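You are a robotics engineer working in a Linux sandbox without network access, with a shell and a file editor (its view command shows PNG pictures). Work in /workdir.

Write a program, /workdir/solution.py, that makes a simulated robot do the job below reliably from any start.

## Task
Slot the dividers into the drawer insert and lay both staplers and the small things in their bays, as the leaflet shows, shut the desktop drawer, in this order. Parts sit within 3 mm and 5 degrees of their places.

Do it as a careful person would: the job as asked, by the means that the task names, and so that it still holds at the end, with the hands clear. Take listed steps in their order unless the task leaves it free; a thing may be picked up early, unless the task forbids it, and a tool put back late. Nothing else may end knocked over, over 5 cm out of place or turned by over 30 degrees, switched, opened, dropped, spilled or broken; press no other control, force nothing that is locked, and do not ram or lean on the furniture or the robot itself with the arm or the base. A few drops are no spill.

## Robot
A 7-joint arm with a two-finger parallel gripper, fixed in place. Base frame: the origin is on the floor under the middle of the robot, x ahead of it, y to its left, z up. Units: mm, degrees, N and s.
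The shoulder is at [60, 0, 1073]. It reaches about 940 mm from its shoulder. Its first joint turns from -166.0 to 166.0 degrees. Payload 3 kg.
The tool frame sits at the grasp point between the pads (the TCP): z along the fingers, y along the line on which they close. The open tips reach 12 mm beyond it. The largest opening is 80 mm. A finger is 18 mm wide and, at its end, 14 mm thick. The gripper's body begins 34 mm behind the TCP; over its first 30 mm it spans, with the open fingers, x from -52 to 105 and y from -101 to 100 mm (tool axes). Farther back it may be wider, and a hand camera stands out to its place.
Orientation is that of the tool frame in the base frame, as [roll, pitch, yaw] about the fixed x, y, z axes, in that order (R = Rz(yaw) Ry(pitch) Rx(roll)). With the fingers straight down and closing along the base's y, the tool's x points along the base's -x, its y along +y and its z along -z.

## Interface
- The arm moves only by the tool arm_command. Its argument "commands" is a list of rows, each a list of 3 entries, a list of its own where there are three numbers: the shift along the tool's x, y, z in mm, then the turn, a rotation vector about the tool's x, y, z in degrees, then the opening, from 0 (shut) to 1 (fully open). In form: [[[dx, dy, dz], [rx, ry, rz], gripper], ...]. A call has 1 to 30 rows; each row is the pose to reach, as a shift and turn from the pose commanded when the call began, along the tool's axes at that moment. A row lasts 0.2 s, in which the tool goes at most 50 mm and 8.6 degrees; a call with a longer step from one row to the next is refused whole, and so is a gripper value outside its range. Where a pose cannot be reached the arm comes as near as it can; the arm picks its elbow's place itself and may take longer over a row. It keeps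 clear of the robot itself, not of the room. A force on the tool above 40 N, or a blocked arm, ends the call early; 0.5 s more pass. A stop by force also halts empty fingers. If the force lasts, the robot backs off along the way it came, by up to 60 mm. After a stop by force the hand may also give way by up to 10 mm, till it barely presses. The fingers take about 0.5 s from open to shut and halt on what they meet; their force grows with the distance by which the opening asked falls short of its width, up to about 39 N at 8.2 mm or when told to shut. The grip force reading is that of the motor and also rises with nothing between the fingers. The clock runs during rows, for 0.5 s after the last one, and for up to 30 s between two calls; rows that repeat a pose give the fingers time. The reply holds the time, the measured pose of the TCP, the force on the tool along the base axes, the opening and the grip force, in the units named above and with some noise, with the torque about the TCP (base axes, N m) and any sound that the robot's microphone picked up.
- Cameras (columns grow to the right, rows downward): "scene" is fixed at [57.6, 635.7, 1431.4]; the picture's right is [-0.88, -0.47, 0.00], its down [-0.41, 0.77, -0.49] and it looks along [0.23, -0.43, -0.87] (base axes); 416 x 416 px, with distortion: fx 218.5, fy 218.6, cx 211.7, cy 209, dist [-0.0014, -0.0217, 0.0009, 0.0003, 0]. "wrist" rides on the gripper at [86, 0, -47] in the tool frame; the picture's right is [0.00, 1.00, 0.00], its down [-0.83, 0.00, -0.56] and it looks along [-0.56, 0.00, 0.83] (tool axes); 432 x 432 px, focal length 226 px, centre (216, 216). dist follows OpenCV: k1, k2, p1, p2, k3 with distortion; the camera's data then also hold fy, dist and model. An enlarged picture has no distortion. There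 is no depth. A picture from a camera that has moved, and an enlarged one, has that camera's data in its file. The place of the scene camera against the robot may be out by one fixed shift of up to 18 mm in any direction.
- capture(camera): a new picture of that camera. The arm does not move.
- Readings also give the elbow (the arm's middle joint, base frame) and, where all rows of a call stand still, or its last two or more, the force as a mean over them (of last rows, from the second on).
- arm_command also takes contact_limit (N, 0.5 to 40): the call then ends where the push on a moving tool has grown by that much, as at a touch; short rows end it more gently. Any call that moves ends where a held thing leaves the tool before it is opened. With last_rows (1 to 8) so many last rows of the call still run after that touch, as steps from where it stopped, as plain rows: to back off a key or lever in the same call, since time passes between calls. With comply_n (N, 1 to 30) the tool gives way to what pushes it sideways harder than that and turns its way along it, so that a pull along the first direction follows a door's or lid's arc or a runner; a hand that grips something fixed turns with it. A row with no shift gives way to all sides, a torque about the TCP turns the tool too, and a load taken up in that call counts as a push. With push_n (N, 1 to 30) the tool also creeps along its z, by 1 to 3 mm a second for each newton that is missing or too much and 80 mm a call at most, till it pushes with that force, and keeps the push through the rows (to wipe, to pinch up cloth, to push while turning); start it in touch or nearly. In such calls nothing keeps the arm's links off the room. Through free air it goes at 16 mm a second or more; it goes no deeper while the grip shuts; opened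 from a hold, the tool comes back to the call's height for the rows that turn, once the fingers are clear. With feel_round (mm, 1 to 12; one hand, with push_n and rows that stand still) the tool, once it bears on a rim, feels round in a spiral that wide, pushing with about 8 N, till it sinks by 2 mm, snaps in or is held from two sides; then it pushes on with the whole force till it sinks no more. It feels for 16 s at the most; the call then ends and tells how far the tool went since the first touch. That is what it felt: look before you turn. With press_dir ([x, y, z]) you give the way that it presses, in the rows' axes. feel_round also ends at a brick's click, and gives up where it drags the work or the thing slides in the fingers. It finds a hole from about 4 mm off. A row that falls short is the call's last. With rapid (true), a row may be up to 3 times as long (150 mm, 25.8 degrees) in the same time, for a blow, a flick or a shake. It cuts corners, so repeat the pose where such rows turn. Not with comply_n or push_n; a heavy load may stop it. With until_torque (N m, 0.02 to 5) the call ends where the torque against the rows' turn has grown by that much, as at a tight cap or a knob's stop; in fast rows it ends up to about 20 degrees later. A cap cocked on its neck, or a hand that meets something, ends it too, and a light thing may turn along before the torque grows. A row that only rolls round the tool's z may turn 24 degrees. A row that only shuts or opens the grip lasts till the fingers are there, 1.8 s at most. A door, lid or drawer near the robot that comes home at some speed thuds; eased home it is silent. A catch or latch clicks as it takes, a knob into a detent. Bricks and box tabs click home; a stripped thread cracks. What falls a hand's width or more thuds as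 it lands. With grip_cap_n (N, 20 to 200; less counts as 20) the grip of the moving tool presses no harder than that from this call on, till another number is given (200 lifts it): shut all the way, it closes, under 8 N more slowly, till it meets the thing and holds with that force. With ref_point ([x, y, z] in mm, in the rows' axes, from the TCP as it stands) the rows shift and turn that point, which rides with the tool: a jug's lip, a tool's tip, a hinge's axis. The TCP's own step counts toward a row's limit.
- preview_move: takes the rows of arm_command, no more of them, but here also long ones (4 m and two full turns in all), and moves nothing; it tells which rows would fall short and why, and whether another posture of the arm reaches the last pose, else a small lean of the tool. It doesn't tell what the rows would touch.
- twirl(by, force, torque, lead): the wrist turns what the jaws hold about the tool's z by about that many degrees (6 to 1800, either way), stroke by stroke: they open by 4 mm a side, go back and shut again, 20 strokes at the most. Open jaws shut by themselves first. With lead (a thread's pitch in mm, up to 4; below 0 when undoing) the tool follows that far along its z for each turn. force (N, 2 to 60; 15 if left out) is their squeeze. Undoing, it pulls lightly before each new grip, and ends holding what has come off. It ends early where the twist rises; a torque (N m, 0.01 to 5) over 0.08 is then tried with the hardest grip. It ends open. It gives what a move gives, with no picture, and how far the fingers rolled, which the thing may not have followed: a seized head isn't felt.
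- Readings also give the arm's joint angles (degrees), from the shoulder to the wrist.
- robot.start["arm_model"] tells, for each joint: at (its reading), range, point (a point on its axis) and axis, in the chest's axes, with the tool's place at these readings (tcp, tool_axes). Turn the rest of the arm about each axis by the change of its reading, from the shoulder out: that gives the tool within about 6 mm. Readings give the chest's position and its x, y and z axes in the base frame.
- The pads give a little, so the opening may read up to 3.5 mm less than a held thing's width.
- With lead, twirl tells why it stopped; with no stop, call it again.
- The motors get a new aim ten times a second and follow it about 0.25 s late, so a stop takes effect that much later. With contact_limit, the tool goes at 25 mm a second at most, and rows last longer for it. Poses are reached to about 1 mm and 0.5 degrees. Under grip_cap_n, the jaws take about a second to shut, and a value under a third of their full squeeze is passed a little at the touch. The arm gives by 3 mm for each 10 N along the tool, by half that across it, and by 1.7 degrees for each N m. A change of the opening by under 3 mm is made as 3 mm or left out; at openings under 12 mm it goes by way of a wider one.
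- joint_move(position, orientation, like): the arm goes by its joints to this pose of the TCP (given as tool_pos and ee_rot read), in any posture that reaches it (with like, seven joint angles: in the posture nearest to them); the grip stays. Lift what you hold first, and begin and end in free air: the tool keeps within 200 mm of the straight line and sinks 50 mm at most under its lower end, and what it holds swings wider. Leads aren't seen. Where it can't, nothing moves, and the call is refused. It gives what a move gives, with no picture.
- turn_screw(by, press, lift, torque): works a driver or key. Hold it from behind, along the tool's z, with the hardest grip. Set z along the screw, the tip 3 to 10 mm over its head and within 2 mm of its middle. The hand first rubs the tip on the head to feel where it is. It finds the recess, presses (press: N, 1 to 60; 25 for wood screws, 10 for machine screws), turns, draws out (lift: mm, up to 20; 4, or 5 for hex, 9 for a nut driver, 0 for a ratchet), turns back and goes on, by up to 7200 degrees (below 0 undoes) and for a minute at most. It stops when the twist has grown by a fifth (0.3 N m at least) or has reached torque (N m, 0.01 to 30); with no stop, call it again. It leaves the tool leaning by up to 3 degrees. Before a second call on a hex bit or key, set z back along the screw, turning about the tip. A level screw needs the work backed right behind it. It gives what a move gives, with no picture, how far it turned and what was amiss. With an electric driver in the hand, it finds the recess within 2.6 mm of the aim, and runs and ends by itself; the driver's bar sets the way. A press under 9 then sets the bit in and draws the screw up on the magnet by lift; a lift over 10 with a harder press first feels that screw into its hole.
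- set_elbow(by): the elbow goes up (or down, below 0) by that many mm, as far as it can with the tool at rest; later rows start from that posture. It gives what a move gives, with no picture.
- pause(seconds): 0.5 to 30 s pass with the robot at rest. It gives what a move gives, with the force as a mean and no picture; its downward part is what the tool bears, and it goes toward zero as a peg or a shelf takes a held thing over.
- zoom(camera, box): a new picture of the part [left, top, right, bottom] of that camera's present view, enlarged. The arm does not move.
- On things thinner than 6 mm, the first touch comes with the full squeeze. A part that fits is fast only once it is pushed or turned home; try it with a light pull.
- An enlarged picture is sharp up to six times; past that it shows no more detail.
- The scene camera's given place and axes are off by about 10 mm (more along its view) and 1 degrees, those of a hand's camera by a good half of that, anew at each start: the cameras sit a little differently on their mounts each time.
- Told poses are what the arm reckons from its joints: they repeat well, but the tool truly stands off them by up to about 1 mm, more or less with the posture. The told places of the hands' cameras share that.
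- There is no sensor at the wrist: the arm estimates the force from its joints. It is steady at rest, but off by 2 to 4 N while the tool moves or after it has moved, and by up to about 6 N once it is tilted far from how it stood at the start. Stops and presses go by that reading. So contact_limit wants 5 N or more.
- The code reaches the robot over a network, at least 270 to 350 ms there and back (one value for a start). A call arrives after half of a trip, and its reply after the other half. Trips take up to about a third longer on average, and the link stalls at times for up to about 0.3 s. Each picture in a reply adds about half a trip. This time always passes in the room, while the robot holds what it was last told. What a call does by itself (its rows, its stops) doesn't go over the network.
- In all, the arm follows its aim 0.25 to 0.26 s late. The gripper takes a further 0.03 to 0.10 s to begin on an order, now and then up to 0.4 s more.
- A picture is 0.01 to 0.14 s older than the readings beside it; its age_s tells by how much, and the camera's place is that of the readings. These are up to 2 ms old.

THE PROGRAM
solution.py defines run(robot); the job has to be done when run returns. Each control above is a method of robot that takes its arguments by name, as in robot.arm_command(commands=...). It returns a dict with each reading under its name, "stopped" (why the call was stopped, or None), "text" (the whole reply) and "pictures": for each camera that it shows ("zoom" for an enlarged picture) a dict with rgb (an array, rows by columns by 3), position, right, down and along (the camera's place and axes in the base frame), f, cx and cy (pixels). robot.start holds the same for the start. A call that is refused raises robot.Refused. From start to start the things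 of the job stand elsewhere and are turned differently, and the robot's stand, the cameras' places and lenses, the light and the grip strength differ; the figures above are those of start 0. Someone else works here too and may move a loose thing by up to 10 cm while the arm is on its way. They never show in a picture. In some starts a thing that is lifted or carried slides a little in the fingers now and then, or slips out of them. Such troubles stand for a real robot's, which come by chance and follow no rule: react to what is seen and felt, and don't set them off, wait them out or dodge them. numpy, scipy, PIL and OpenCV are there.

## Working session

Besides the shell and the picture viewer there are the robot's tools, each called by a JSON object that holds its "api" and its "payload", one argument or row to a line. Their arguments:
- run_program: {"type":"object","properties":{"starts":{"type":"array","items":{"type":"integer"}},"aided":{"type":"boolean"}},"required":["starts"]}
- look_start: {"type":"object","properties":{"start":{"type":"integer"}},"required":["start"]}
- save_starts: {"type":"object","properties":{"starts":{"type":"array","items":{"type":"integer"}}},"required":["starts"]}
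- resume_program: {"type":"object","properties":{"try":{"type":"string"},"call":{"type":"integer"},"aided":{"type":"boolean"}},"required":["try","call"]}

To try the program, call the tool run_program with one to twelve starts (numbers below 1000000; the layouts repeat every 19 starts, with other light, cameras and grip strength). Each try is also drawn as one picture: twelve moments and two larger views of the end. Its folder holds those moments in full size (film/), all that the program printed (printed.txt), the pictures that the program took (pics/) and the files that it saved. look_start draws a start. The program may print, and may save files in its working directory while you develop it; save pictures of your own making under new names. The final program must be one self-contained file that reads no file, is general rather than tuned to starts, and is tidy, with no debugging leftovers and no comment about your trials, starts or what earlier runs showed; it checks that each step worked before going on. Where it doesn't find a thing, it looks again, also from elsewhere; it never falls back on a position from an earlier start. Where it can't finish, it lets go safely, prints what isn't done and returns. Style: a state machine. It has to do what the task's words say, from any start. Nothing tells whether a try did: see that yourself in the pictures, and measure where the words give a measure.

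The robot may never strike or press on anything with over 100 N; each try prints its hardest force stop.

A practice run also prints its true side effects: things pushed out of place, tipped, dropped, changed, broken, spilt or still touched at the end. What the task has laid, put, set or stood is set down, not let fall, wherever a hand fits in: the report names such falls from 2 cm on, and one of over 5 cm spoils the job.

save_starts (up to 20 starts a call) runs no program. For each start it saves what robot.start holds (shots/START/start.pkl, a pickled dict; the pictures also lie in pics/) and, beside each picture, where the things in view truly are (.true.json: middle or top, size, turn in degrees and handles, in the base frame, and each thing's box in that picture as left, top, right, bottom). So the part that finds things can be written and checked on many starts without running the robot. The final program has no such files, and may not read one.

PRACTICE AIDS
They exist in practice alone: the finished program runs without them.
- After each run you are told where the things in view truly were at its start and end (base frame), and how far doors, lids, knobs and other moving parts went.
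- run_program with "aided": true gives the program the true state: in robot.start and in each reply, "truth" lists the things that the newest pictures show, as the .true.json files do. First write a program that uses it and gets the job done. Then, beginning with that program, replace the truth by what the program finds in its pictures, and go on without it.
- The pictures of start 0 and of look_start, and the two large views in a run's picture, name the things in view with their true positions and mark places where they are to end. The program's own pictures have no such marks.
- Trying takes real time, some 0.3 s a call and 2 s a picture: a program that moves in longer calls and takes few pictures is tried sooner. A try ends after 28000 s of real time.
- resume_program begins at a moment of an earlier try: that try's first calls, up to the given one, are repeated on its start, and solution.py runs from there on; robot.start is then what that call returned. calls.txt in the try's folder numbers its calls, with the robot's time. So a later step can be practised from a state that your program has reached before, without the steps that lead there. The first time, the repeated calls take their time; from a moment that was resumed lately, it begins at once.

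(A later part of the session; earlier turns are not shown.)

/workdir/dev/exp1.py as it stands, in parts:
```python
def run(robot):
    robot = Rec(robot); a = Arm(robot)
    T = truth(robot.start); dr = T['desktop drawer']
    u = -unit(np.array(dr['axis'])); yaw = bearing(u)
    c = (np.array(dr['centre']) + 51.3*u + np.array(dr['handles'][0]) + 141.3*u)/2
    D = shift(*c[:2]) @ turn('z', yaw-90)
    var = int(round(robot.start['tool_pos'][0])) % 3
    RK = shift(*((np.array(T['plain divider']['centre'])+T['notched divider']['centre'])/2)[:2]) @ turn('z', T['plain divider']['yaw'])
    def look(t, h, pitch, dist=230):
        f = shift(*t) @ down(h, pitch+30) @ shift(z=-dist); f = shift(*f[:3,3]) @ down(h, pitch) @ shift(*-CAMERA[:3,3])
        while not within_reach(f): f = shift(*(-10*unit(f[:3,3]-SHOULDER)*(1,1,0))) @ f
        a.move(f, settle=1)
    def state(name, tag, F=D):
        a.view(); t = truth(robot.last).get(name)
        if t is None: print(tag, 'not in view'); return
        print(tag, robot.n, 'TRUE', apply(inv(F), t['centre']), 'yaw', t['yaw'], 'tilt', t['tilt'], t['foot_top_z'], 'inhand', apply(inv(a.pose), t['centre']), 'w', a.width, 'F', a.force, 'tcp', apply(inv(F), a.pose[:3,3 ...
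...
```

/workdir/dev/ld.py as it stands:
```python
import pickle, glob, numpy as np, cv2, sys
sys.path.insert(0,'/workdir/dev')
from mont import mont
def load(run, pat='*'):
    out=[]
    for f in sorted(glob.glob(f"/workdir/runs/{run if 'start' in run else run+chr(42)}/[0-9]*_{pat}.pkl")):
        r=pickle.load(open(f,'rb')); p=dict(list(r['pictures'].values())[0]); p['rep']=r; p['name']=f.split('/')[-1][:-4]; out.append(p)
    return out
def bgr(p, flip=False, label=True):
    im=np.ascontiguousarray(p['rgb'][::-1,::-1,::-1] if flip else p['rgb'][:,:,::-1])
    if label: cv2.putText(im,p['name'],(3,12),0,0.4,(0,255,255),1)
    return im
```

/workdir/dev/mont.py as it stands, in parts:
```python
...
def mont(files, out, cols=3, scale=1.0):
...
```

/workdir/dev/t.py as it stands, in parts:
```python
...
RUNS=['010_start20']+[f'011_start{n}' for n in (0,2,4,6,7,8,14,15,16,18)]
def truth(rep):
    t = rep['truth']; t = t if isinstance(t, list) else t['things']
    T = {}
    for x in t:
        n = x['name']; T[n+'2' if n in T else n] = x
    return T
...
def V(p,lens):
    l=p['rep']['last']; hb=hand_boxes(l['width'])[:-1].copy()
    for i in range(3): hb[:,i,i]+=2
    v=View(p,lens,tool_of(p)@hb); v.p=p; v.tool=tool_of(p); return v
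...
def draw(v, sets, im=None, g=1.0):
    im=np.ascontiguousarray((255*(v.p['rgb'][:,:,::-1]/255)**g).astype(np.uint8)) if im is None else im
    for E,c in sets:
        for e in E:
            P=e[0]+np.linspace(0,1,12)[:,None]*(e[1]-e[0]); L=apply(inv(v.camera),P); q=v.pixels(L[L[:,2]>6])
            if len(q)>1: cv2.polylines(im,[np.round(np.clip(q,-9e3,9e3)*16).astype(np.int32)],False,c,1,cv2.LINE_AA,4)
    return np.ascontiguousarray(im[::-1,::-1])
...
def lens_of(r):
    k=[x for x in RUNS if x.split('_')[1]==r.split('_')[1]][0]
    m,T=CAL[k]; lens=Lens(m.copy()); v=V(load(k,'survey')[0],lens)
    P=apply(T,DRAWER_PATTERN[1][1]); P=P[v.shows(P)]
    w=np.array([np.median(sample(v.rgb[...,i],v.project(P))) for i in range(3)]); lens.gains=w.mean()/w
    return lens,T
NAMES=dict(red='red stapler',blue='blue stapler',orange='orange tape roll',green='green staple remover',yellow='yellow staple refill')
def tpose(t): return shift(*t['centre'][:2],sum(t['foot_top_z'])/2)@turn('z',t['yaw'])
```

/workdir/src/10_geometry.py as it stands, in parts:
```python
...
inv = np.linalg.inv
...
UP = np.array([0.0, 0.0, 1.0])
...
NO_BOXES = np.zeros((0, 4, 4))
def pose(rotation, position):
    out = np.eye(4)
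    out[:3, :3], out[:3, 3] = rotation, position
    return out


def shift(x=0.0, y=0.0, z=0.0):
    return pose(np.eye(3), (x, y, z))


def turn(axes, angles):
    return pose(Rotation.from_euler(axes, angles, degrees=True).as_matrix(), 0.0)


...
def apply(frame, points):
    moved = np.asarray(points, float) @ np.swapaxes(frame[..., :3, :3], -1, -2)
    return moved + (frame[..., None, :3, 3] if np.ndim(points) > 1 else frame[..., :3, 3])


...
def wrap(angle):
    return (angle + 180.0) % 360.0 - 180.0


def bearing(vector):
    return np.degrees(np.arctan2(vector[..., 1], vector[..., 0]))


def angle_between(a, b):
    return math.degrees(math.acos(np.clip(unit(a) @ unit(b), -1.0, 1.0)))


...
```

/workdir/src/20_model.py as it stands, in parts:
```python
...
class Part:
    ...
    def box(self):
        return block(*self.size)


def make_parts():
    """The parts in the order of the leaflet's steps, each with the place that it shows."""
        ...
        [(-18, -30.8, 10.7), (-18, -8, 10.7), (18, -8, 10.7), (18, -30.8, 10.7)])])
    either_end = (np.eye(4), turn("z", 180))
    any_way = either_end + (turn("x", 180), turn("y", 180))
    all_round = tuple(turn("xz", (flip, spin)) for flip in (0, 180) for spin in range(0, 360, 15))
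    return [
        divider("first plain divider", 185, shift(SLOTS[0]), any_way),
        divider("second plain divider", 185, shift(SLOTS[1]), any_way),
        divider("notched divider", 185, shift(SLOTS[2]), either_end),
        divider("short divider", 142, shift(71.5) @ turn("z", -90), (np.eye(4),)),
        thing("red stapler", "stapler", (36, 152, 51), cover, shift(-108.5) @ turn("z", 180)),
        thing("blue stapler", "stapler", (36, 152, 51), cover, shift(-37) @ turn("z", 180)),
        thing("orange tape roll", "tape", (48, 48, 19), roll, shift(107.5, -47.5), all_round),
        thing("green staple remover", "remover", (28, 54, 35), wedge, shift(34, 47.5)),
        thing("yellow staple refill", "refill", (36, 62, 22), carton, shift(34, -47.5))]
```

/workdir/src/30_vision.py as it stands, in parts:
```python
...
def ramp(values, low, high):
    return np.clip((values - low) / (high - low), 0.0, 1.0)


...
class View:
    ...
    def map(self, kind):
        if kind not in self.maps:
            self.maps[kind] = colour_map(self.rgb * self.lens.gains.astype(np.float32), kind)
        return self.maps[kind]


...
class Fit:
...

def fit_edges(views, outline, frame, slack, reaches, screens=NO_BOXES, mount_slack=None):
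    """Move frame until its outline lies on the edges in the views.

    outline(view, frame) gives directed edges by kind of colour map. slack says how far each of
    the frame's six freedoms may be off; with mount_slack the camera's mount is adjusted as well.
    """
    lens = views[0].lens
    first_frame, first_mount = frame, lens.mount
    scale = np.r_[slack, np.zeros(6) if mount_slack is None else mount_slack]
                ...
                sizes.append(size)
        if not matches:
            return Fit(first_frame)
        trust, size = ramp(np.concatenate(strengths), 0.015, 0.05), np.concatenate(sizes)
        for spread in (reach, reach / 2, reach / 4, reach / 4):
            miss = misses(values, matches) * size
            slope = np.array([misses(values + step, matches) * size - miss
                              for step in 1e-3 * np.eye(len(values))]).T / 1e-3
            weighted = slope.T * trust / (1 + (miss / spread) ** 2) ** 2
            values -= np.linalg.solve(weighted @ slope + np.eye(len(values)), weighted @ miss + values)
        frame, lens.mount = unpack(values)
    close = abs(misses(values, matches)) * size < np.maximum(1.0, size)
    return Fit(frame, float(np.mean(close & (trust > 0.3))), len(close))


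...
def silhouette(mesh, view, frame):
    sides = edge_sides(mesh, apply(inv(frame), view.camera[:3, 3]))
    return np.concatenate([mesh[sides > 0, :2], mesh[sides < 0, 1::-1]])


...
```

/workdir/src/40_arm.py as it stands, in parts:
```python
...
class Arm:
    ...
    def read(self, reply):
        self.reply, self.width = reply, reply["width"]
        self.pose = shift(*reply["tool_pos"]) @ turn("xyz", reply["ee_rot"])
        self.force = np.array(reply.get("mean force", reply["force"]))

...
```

View /workdir/tmp/m.png

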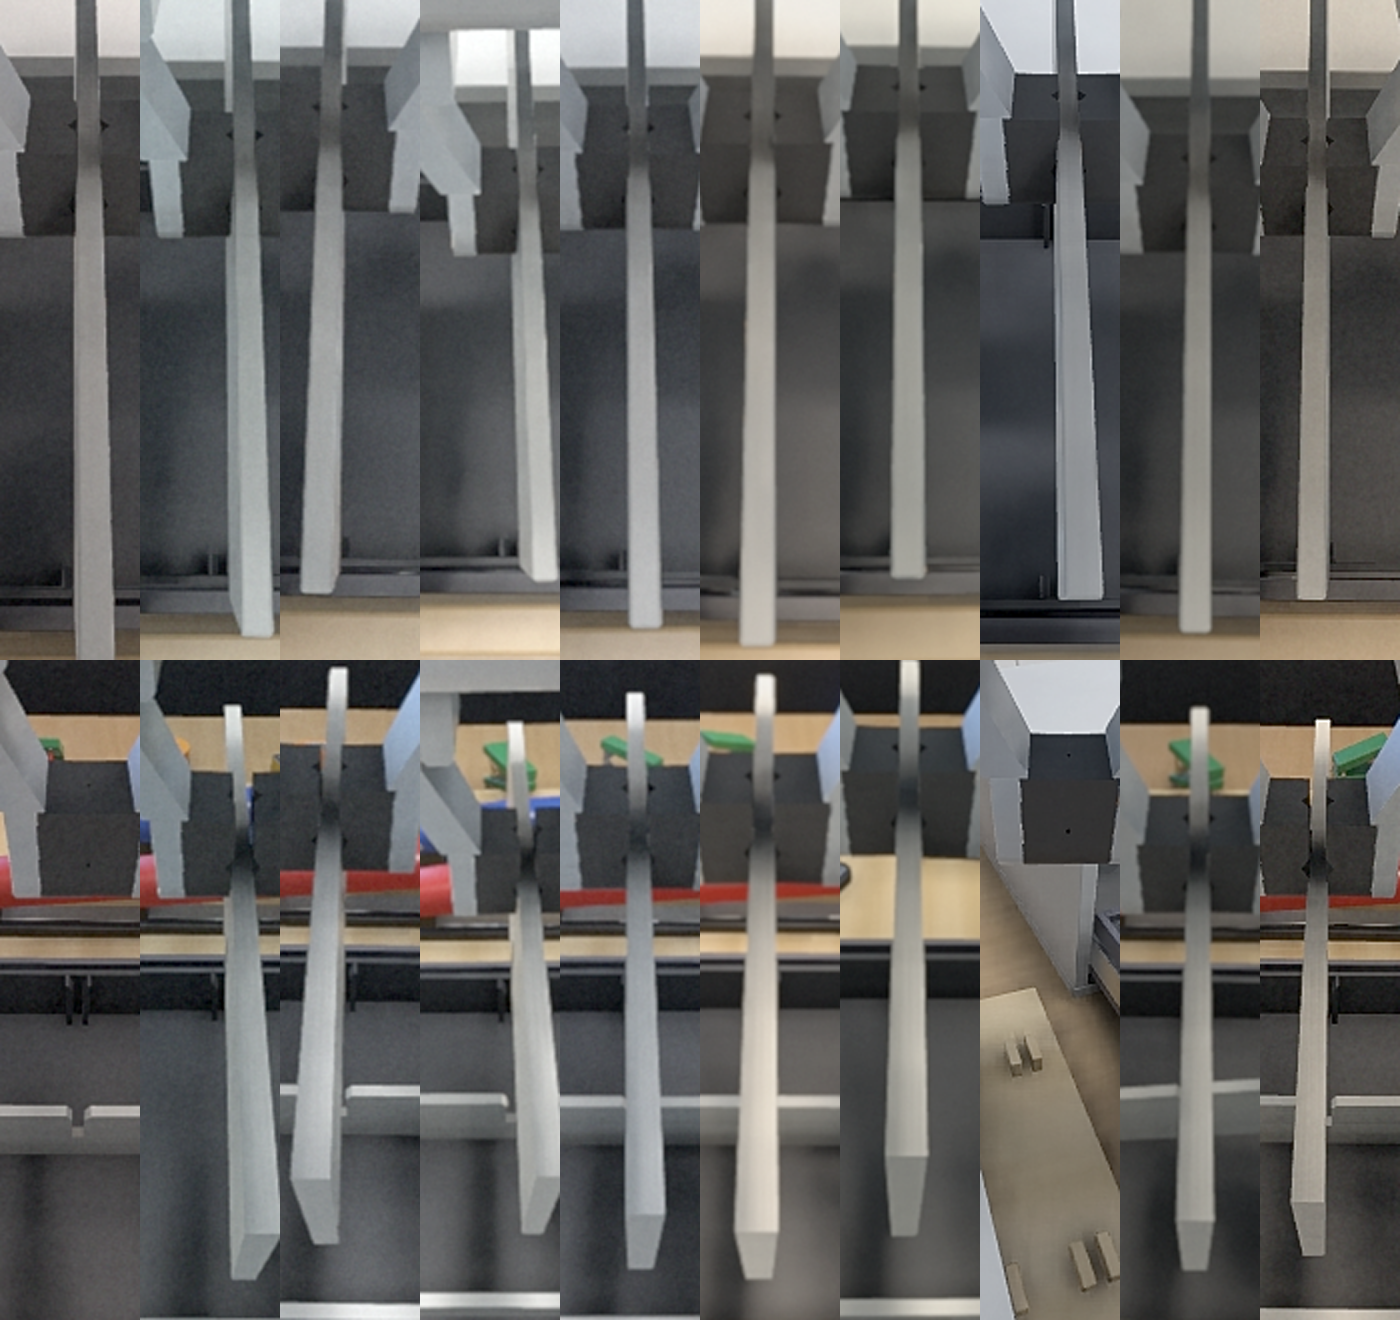

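```bash
cd /workdir; python3 - <<'E'
s=open('src/30_vision.py').read()
s=s.replace("def fit_edges(views, outline, frame, slack, reaches, screens=NO_BOXES, mount_slack=None):","def fit_edges(views, outline, frame, slack, reaches, screens=NO_BOXES, mount_slack=None, noise=1.0):")
s=s.replace("weighted = slope.T * trust / (1 + (miss / spread) ** 2) ** 2","weighted = slope.T * trust / (noise + noise * (miss / spread) ** 2) ** 2")
s+='''

def fit_held(part, views, tool, hold):
    """The part's pose in the tool frame; between the pads it can only slide and swivel."""
    mesh = np.concatenate([apply(hold, part.mesh[:, :2]), part.mesh[:, 2:] @ hold[:3, :3].T], axis=1)
    thin = part.kind == "divider"

    def outline(view, frame):
        return {"pale" if thin else part.colour: silhouette(mesh, view, frame)}

    screens = tool @ box(-120, 14, -30, 30, -60, 90)[None] if thin else NO_BOXES
    fits = [fit_edges(views, outline, tool @ shift(z=sag) @ turn("y", swivel), (6, 0.5, 6, 0.5, 6, 0.5),
                      (8, 4, 2, 1, 0.5) if thin else (8, 4, 3, 2), screens, noise=0.1 if thin else 1.0)
            for sag, swivel in ((0, 0), (8, -8), (8, 8))]
    best = max(fits, key=lambda fit: fit.support + 0.03 * (fit is fits[0]))
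    return Fit(inv(tool) @ best.pose @ hold, best.support, best.count)
'''
open('src/30_vision.py','w').write(s.rstrip()+'\n\n\n')
E
cat > tmp/a.py <<'E'
exec(open('/workdir/dev/t.py').read())
P=make_parts()
for n,part in (('plain divider',P[0]),('notched divider',P[2]),('short divider',P[3])):
  for r in RUNS[1:]:
    lens,T=lens_of(r); out=''
    for tag in ('grip','over','hover'):
        p=load(r,tag+'_'+n.replace(' ','-'))[0]; v=V(p,lens); t=truth(p['rep']).get(n)
        if p['rep']['last']['width']<1: break
        c=apply(inv(v.tool),[*t['centre'][:2],sum(t['foot_top_z'])/2])
        if tag=='grip':
            hold=inv(v.tool)@shift(*t['centre'])@turn('z',bearing(v.tool[:3,1])); hold[1,3]=0; continue
        f=fit_held(part,[v],v.tool,hold); W=v.tool@f.pose
        out+=f" | slide {np.round(c-hold[:3,3])} err {np.round(f.pose[:3,3]-c,1)} tilt {angle_between(W[:3,2],UP):.1f}/{(t['foot_top_z'][1]-t['foot_top_z'][0]-36)/part.size[1]*57.3:.1f} s {f.support:.2f}"
    print(n[:5],r[9:],out)
E
python3 tmp/a.py
```

```text
plain 0  | slide [1. 1. 0.] err [-1.2 -0.2  0.5] tilt 4.2/2.8 s 1.00 | slide [ 0. -1. -0.] err [-0.7  0.6  0.3] tilt 2.8/3.1 s 1.00
plain 2  | slide [-0.  0.  0.] err [-0.5 -0.1  1.1] tilt 3.6/3.1 s 1.00 | slide [1. 0. 1.] err [-1.8 -1.9  8. ] tilt 6.6/2.8 s 1.00
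plain 4  | slide [-0.  1.  3.] err [-0.2 -0.7 -2.8] tilt 0.3/0.3 s 1.00 | slide [0. 1. 3.] err [-1.6 -0.8 -5.8] tilt 4.4/0.0 s 1.00
plain 6  | slide [ 0. -1. -0.] err [-0.4  0.6 -2.2] tilt 4.5/3.1 s 1.00 | slide [-0.  0. -0.] err [-0.2  0.1 -0.6] tilt 3.9/3.4 s 0.98
plain 7  | slide [-0.  0.  0.] err [ 0.8  0.5 -1.4] tilt 4.6/3.1 s 1.00 | slide [-0.  0. -0.] err [0.3 0.1 0.5] tilt 4.9/2.8 s 1.00
plain 8  | slide [0. 0. 1.] err [ 0.4  0.4 -4.7] tilt 5.3/2.8 s 1.00 | slide [ 0. -0.  0.] err [ 0.5  0.2 -6.4] tilt 6.9/3.1 s 1.00
plain 14  | slide [-3.  0. 13.] err [ 0.3 -0.4  3.5] tilt 1.7/3.1 s 1.00 | slide [-1.  0. 14.] err [ 0.1 -1.1 -3.8] tilt 1.4/2.5 s 1.00
plain 15  | slide [0. 0. 0.] err [-0.7  0.2  0.2] tilt 3.1/3.1 s 1.00 | slide [-0. -0. -0.] err [-6.6 -0.   0.3] tilt 4.1/2.8 s 0.76
plain 16  | slide [-0.  1. -1.] err [ 0.4 -0.7 -4.6] tilt 5.3/2.8 s 1.00 | slide [-1.  1. -0.] err [ 0.5 -0.8 -5. ] tilt 5.9/3.1 s 1.00
plain 18  | slide [-0. -0. -0.] err [ 0.4  0.  -6.3] tilt 8.5/3.1 s 1.00 | slide [ 0.  0. -0.] err [-0.4 -0.2 -2.9] tilt 5.4/3.1 s 1.00
notch 0  | slide [ 0. -0.  0.] err [-1.1  0.1 -3.3] tilt 3.8/2.5 s 1.00 | slide [ 0.  0. -0.] err [-0.7 -0.  -6.3] tilt 5.1/3.1 s 1.00
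notch 2 
notch 4  | slide [-0.  0.  0.] err [ 0.5 -0.2 -3.7] tilt 3.0/2.8 s 1.00 | slide [ 1.  0. -0.] err [ 0.2 -0.5 -5. ] tilt 4.3/2.8 s 0.99
notch 6  | slide [-0.  0. -0.] err [-0.3 -0.1  1.9] tilt 2.9/2.5 s 1.00 | slide [-1.  0. -0.] err [ 0.5 -0.2 -0. ] tilt 3.2/2.8 s 1.00
notch 7  | slide [-0.  1. -0.] err [ 0.7 -0.1 -5. ] tilt 3.1/2.8 s 1.00 | slide [-1. -0. -0.] err [ 1.1  0.4 -5.6] tilt 3.1/2.8 s 1.00
notch 8  | slide [ 0.  0. -0.] err [ 0.1 -0.3 -3.6] tilt 2.8/2.8 s 1.00 | slide [ 0.  0. -1.] err [ 0.4 -0.2 -4.3] tilt 2.9/3.1 s 1.00
notch 14 
notch 15  | slide [-0.  0.  3.] err [-0.1 -0.2 -1.9] tilt 0.7/0.6 s 1.00 | slide [-1.  0.  3.] err [ 0.1 -0.1  0.2] tilt 0.7/0.6 s 1.00
notch 16  | slide [-3.  1. 15.] err [ 1.6 -0.5 -9.9] tilt 5.5/3.4 s 1.00 | slide [-1.  0. 17.] err [ 0.6 -0.1 -8.7] tilt 1.5/3.4 s 1.00
notch 18  | slide [ 1. -0. -1.] err [ 0.3  0.5 -1.5] tilt 2.7/3.1 s 1.00 | slide [1. 0. 1.] err [ 0.4 -0.6 -1.6] tilt 2.8/3.1 s 1.00
short 0 
short 2  | slide [-0. -0.  4.] err [-0.4  0.7 -2.5] tilt 0.6/0.8 s 1.00 | slide [ 0. -0.  4.] err [-0.   0.9 -2.7] tilt 0.6/0.4 s 1.00
short 4  | slide [ 1. -0. -0.] err [-1.   1.8  3.5] tilt 1.4/1.2 s 0.89 | slide [ 1.  0. -0.] err [-1.3  1.3  4.6] tilt 1.3/0.8 s 0.91
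short 6  | slide [ 1. -0.  0.] err [ 0.7  0.6 -4.3] tilt 1.2/0.8 s 0.98 | slide [-0.  0. -0.] err [ 0.6  0.4 -2.6] tilt 0.9/0.8 s 1.00
short 7  | slide [0. 0. 0.] err [ 0.9 -0.5 -3.8] tilt 1.5/0.8 s 1.00 | slide [ 1.  1. -0.] err [ 0.4 -1.1 -3.7] tilt 1.3/0.8 s 1.00
short 8  | slide [ 0. -0. -0.] err [ 0.6  0.1 -3.5] tilt 1.5/1.2 s 1.00 | slide [ 1.  0. -0.] err [-0.2 -0.5 -3.3] tilt 1.4/1.2 s 1.00
short 14  | slide [ 0. -1.  0.] err [ 0.3 -0.2 -3.4] tilt 1.6/0.8 s 0.87 | slide [ 0.  0. -0.] err [ 0.4 -0.7 -3.3] tilt 1.5/1.2 s 1.00
short 15 
short 16  | slide [ 0. -0.  0.] err [ 0.4  0.5 -4.7] tilt 1.7/0.8 s 0.98 | slide [ 1. -0. -0.] err [-0.8 -0.1 -4.1] tilt 1.2/1.2 s 1.00
short 18  | slide [ 0. -0.  4.] err [ 0.3  0.1 -1.9] tilt 1.4/0.8 s 1.00 | slide [-0.  0.  4.] err [ 1.  -0.2 -1.8] tilt 1.3/1.2 s 1.00
```

```bash
cd /workdir; cat > tmp/a.py <<'E'
exec(open('/workdir/dev/t.py').read())
P=make_parts(); ims=[]
for part in P[4:]:
  n=part.name
  for r in RUNS[1:]:
    lens,T=lens_of(r); out=''
    for tag in ('grip','over','hover'):
        p=load(r,tag+'_'+n.replace(' ','-'))[0]; v=V(p,lens); t=truth(p['rep']).get(n)
        if p['rep']['last']['width']<1: break
        c=apply(inv(v.tool),[*t['centre'][:2],sum(t['foot_top_z'])/2])
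        if tag=='grip':
            yy=bearing(v.tool[:3,1]); 
            if abs(wrap(yy-t['yaw']))>90: yy+=180
            hold=inv(v.tool)@shift(*t['centre'])@turn('z',yy); hold[1,3]=0
            hold[:3,:3]=Rotation.align_vectors([[0,np.sign(hold[1,0]),0]],[hold[:3,0]])[0].as_matrix()@hold[:3,:3]; continue
        f=fit_held(part,[v],v.tool,hold); W=v.tool@f.pose
        out+=f" | {np.round(c-hold[:3,3]).astype(int)} err {np.round(f.pose[:3,3]-c,1)} t {angle_between(W[:3,2],UP):.0f}/{t['tilt']} s {f.support:.2f}"
        if tag=='over' and r in RUNS[2:6]: ims.append(draw(v,[(apply(W,silhouette(part.mesh,v,W)),(0,255,255))])[:340,100:360])
    print(n[:3],r[9:],out)
mont(ims,'/workdir/tmp/m.png',7)
E
python3 tmp/a.py
```

```text
red 0  | [ 0  0 -1] err [-1.4  0.7 -0.3] t 0/0 s 0.83 | [-1  0  0] err [-0.8  0.1 -1. ] t 1/0 s 0.84
red 2  | [0 0 0] err [-0.7  0.4 -0.3] t 0/0 s 0.78 | [ 0  0 -1] err [-0.7 -0.1 -0.2] t 0/0 s 0.76
red 4  | [1 0 1] err [-0.9 -0.1  3.1] t 3/0 s 0.86 | [1 1 1] err [-0.8 -1.2  2.2] t 3/0 s 0.81
red 6  | [1 0 4] err [-1.7  0.   0.9] t 2/2 s 0.87 | [1 0 4] err [-1.8  0.4  0.6] t 2/2 s 0.88
red 7  | [0 0 0] err [-0.   0.  -0.3] t 0/0 s 0.80 | [0 0 0] err [ 1.4 -0.5  2. ] t 3/0 s 0.80
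red 8  | [0 0 0] err [-0.1 -0.4  0.2] t 0/0 s 0.79 | [0 0 0] err [ 0.2 -0.2 -0.6] t 1/0 s 0.78
red 14  | [0 0 3] err [-1.9 -0.   0.4] t 3/3 s 0.74 | [1 0 3] err [-2.3 -0.8 -0.9] t 3/3 s 0.79
red 15  | [0 0 0] err [-1.8 -0.1  0. ] t 0/0 s 0.82 | [0 0 1] err [-1.8  0.4 -0.4] t 0/0 s 0.80
red 16  | [0 1 0] err [ 0.5 -0.8  0.8] t 1/0 s 0.80 | [1 1 0] err [-0.  -1.1 -0.5] t 0/0 s 0.80
red 18  | [ 0  1 -1] err [-1.4 -0.5  0.4] t 0/0 s 0.83 | [ 0  0 -1] err [-1.   0.2 -1. ] t 1/0 s 0.78
blu 0  | [2 0 0] err [-0.1  0.4 -0.3] t 0/0 s 0.93 | [ 2 -1 -1] err [-0.1  1.2 -0.6] t 0/0 s 0.90
blu 2  | [0 0 0] err [-0.6  0.8 -0.1] t 0/0 s 0.89 | [0 0 0] err [-0.1  0.3 -0.8] t 0/0 s 0.78
blu 4  | [ 0  0 -1] err [-2.  -0.2  0.2] t 0/0 s 0.86 | [0 1 0] err [-1.7 -0.4 -1.6] t 0/0 s 0.89
blu 6  | [ 0  1 -1] err [-1.3 -0.   1.4] t 2/0 s 0.94 | [ 1  0 -1] err [-1.5  0.1  1.2] t 2/0 s 0.90
blu 7  | [-1  0 -1] err [-0.3 -0.6  0.1] t 0/0 s 0.86 | [ 0  0 -1] err [-0.6 -0.2 -1.2] t 1/0 s 0.79
blu 8  | [ 0  0 -1] err [-0.4 -0.1  0. ] t 0/0 s 0.79 | [ 0  0 -1] err [ 0.2 -0.  -0.7] t 0/0 s 0.79
blu 14  | [0 0 0] err [ 0.4 -0.7 -2.7] t 1/0 s 0.99 | [ 0  0 -1] err [ 0.7  0.1 -2.2] t 3/0 s 0.95
blu 15 
blu 16  | [ 0  0 -1] err [-0.3 -0.6  1.3] t 1/0 s 0.85 | [1 1 0] err [-0.8 -0.8 -2.1] t 2/0 s 0.90
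blu 18  | [0 0 4] err [-0.8 -0.3  0.1] t 2/1 s 0.93 | [1 0 4] err [-0.6 -0.5 -1.3] t 1/1 s 0.97
ora 0  | [ 0 -1  1] err [-1.5  0.3 -0.4] t 1/0 s 0.97 | [0 0 0] err [-0.9 -0.1 -0.5] t 1/0 s 0.94
ora 2 
ora 4  | [-2  1  6] err [ 2.1 -0.6 -0.5] t 8/6 s 0.83 | [-2  1  7] err [ 0.5 -1.  -0.7] t 7/6 s 0.87
ora 6  | [0 0 0] err [-7.   0.1 14.4] t 33/19 s 0.43 | [0 0 1] err [-3.5 -0.2 13.1] t 38/19 s 0.66
ora 7  | [0 0 1] err [-0.4 -0.2  0. ] t 7/16 s 0.61 | [-1  0  0] err [ 1.8  0.2 -1.2] t 7/16 s 0.58
ora 8  | [ 0 -1  1] err [-5.3  0.8 15.8] t 34/11 s 0.58 | [-1  0  0] err [-3.9  0.  15.5] t 35/11 s 0.59
ora 14  | [0 0 1] err [-11.1   0.3  17.7] t 24/3 s 0.42 | [0 0 0] err [-7.8 -0.2  7. ] t 7/3 s 0.20
ora 15  | [0 0 0] err [-0.4 -0.1  0.3] t 1/0 s 0.52 | [0 0 0] err [-0.1  0.1 -0.1] t 0/0 s 0.49
ora 16  | [0 0 0] err [ 0.9 -0.2 -0.4] t 1/0 s 0.97 | [-1  1  0] err [ 0.9 -0.5 -0.4] t 1/1 s 0.95
ora 18  | [-1 -1  1] err [ 0.1  0.4 -0.4] t 1/0 s 0.96 | [0 0 1] err [ 0.1  0.2 -0.5] t 1/0 s 0.94
gre 0  | [ 0 -1  0] err [ 0.7  0.7 -0.9] t 10/11 s 1.00 | [ 0 -1  0] err [ 1.9  0.6 -1.5] t 8/11 s 1.00
gre 2  | [1 0 0] err [ 0.2  0.1 -0.5] t 0/0 s 0.97 | [1 0 0] err [ 2.  -0.2 -1.3] t 1/0 s 0.99
gre 4 
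gre 6  | [0 0 0] err [-1.  -0.3  1.1] t 10/12 s 0.88 | [0 1 0] err [ 1.9 -0.7 -1.4] t 10/12 s 0.98
gre 7  | [ 0  0 -1] err [1.  0.  0.8] t 5/9 s 0.78 | [ 1  0 -1] err [ 3.9 -0.1 -2.2] t 6/9 s 0.90
gre 8  | [ 0  0 -1] err [-0.4 -0.3  1.1] t 3/4 s 0.96 | [-1  0  0] err [ 1.8 -0.5 -0.9] t 3/4 s 0.99
gre 14 
gre 15  | [-1  0  1] err [ 1.5 -0.5 -0.3] t 0/0 s 1.00 | [-1  0  0] err [ 2.7 -0.3 -1.1] t 0/0 s 1.00
gre 16  | [0 1 0] err [ 0.3 -0.4  0.8] t 8/11 s 0.78 | [ 0  1 -1] err [ 1.5 -0.6 -0.7] t 8/10 s 0.91
gre 18  | [0 0 0] err [ 2.  -0.2 -2.1] t 2/0 s 0.92 | [0 1 1] err [ 1.3 -0.6 -2.5] t 3/0 s 0.90
yel 0  | [0 0 1] err [-2.   0.1  6.9] t 25/11 s 0.67 | [0 0 0] err [-2.   0.1  1. ] t 8/11 s 0.69
yel 2  | [-32   0 119] err [  39.6   -0.2 -121. ] t 1/0 s 0.08
yel 4  | [-1  0  0] err [ 1.4  0.2 -0.6] t 8/8 s 0.59
yel 6  | [-1  0  0] err [0.  0.2 0.4] t 2/0 s 0.56 | [-1  0 -1] err [ 0.1  0.1 -0.1] t 1/0 s 0.65
yel 7  | [0 1 0] err [-1.2 -1.6  1.8] t 1/14 s 0.33 | [0 1 0] err [-0.9 -1.   1.5] t 0/14 s 0.36
yel 8  | [-1  0  0] err [ 0.9 -0.  -0.5] t 3/0 s 0.62 | [0 0 0] err [-0.1  0.1  0.3] t 1/0 s 0.72
yel 14  | [1 0 0] err [-0.3 -0.2 -0.1] t 1/0 s 0.69 | [1 0 0] err [-2.7 -0.5  1.7] t 1/0 s 0.61
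yel 15  | [0 0 0] err [-0.3 -0.1 -0.4] t 4/0 s 0.61 | [1 0 0] err [-1.5 -0.1  0.6] t 2/0 s 0.69
yel 16  | [0 2 0] err [-2.1 -1.7  4.1] t 3/13 s 0.38 | [-1  1  0] err [-1.7 -1.4  1.5] t 1/13 s 0.39
yel 18  | [0 0 1] err [-6.6  0.6 13. ] t 20/0 s 0.65 | [ 0  0 -1] err [-1.3 -0.   1.7] t 4/0 s 0.65
```

View /workdir/tmp/m.png

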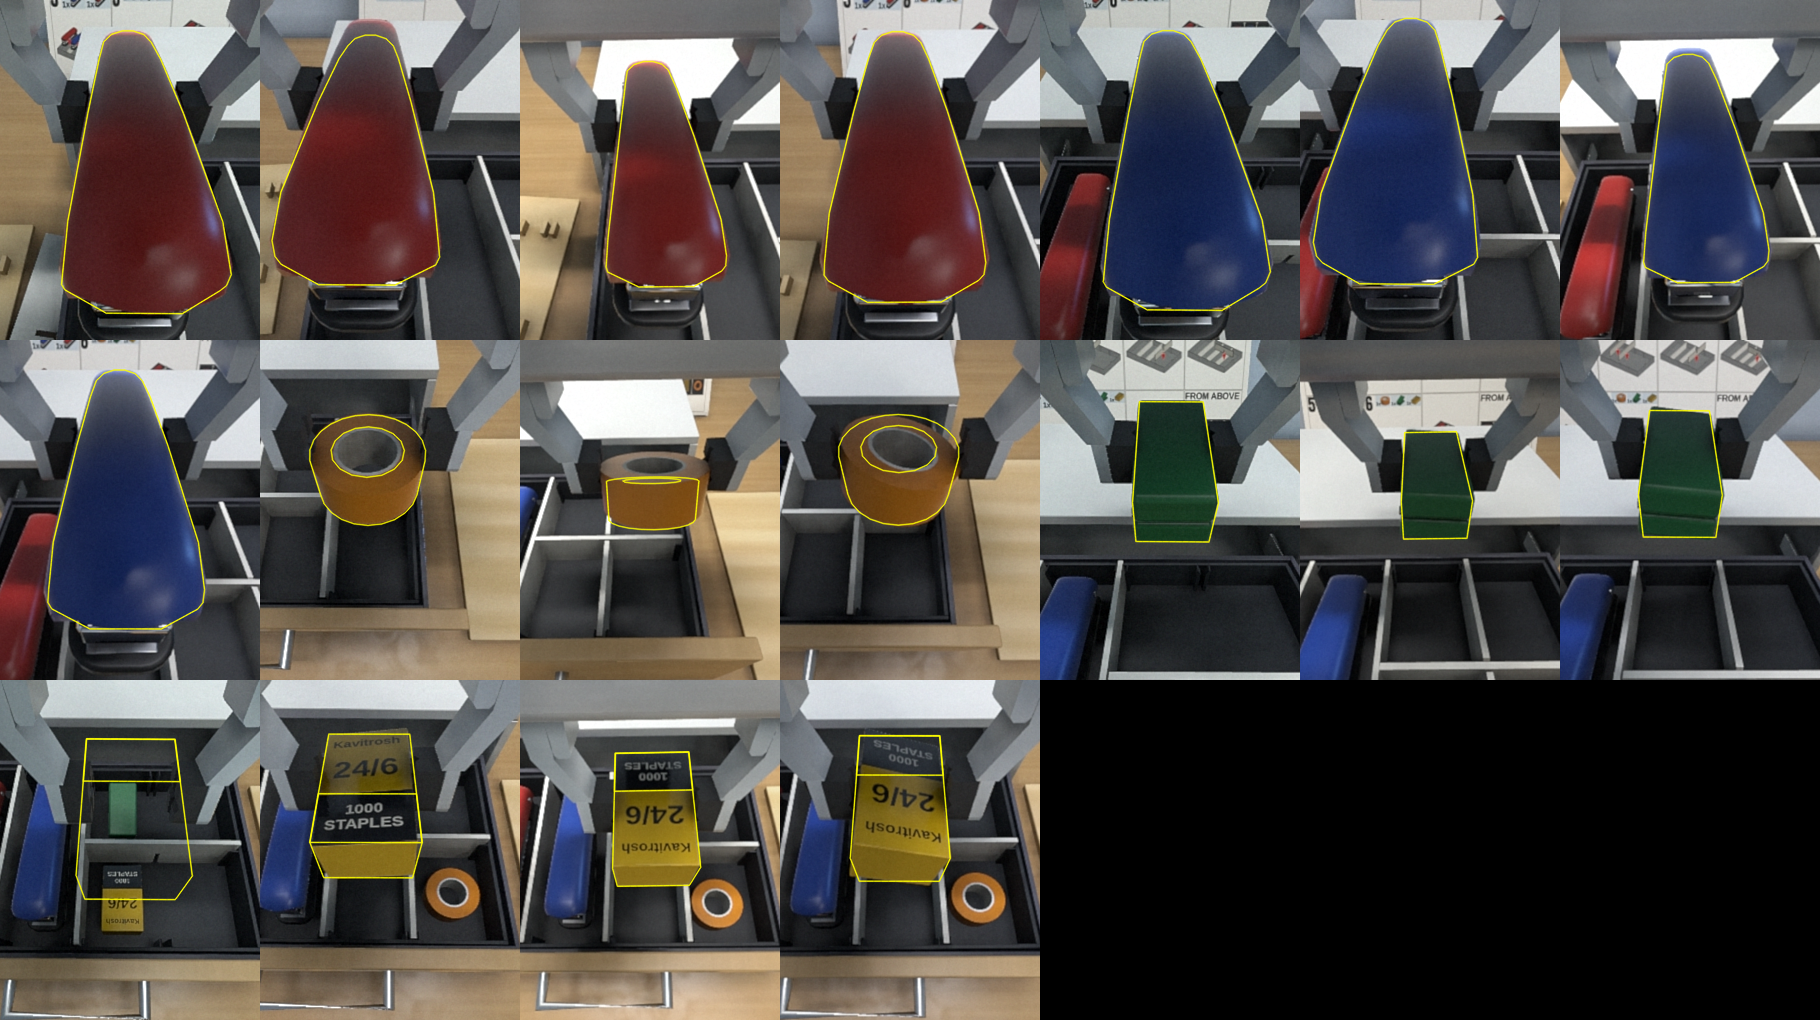

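```bash
cd /workdir; cat >> dev/t.py <<'E'
def calls(run):
    out=[]; f=open(glob.glob(f'/workdir/runs/{run}/calls.pkl')[0],'rb')
    while True:
        try: out.append(pickle.load(f))
        except Exception: return out
def pic(C,n):
    rep=dict(C[n][2]); p=dict(list(rep['pictures'].values())[-1]); p['rgb']=cv2.imdecode(p['rgb'],1)
    rep['last']=[c[2] for c in C[:n+1] if 'tool_pos' in c[2]][-1]; p['rep']=rep; p['name']=str(n); return p
E
cat > tmp/a.py <<'E'
exec(open('/workdir/dev/t.py').read())
ims=[]
for r,n in (('013_start18',17),('013_start18',69),('014_start6',39),('015_start6',18),('015_start6',46),('017_start7',40)):
    C=calls(r); lens,T=lens_of(r)
    for k in (n-4,n-2):
        v=V(pic(C,k),lens); ims.append(bgr(v.p,True))
        rgb=cv2.GaussianBlur(v.rgb*lens.gains,(0,0),1.5); w=(rgb[...,0]-rgb[...,2])/(rgb[...,0]+rgb[...,2]+20)
        ims.append(cv2.cvtColor((v.map('cream')[::-1,::-1]*255).astype(np.uint8),8))
        ims.append(cv2.applyColorMap((ramp(w,-0.05,0.25)[::-1,::-1]*255).astype(np.uint8),cv2.COLORMAP_JET))
mont(ims,'/workdir/tmp/m.png',6,0.65)
E
python3 tmp/a.py
```

```text
(no output)
```

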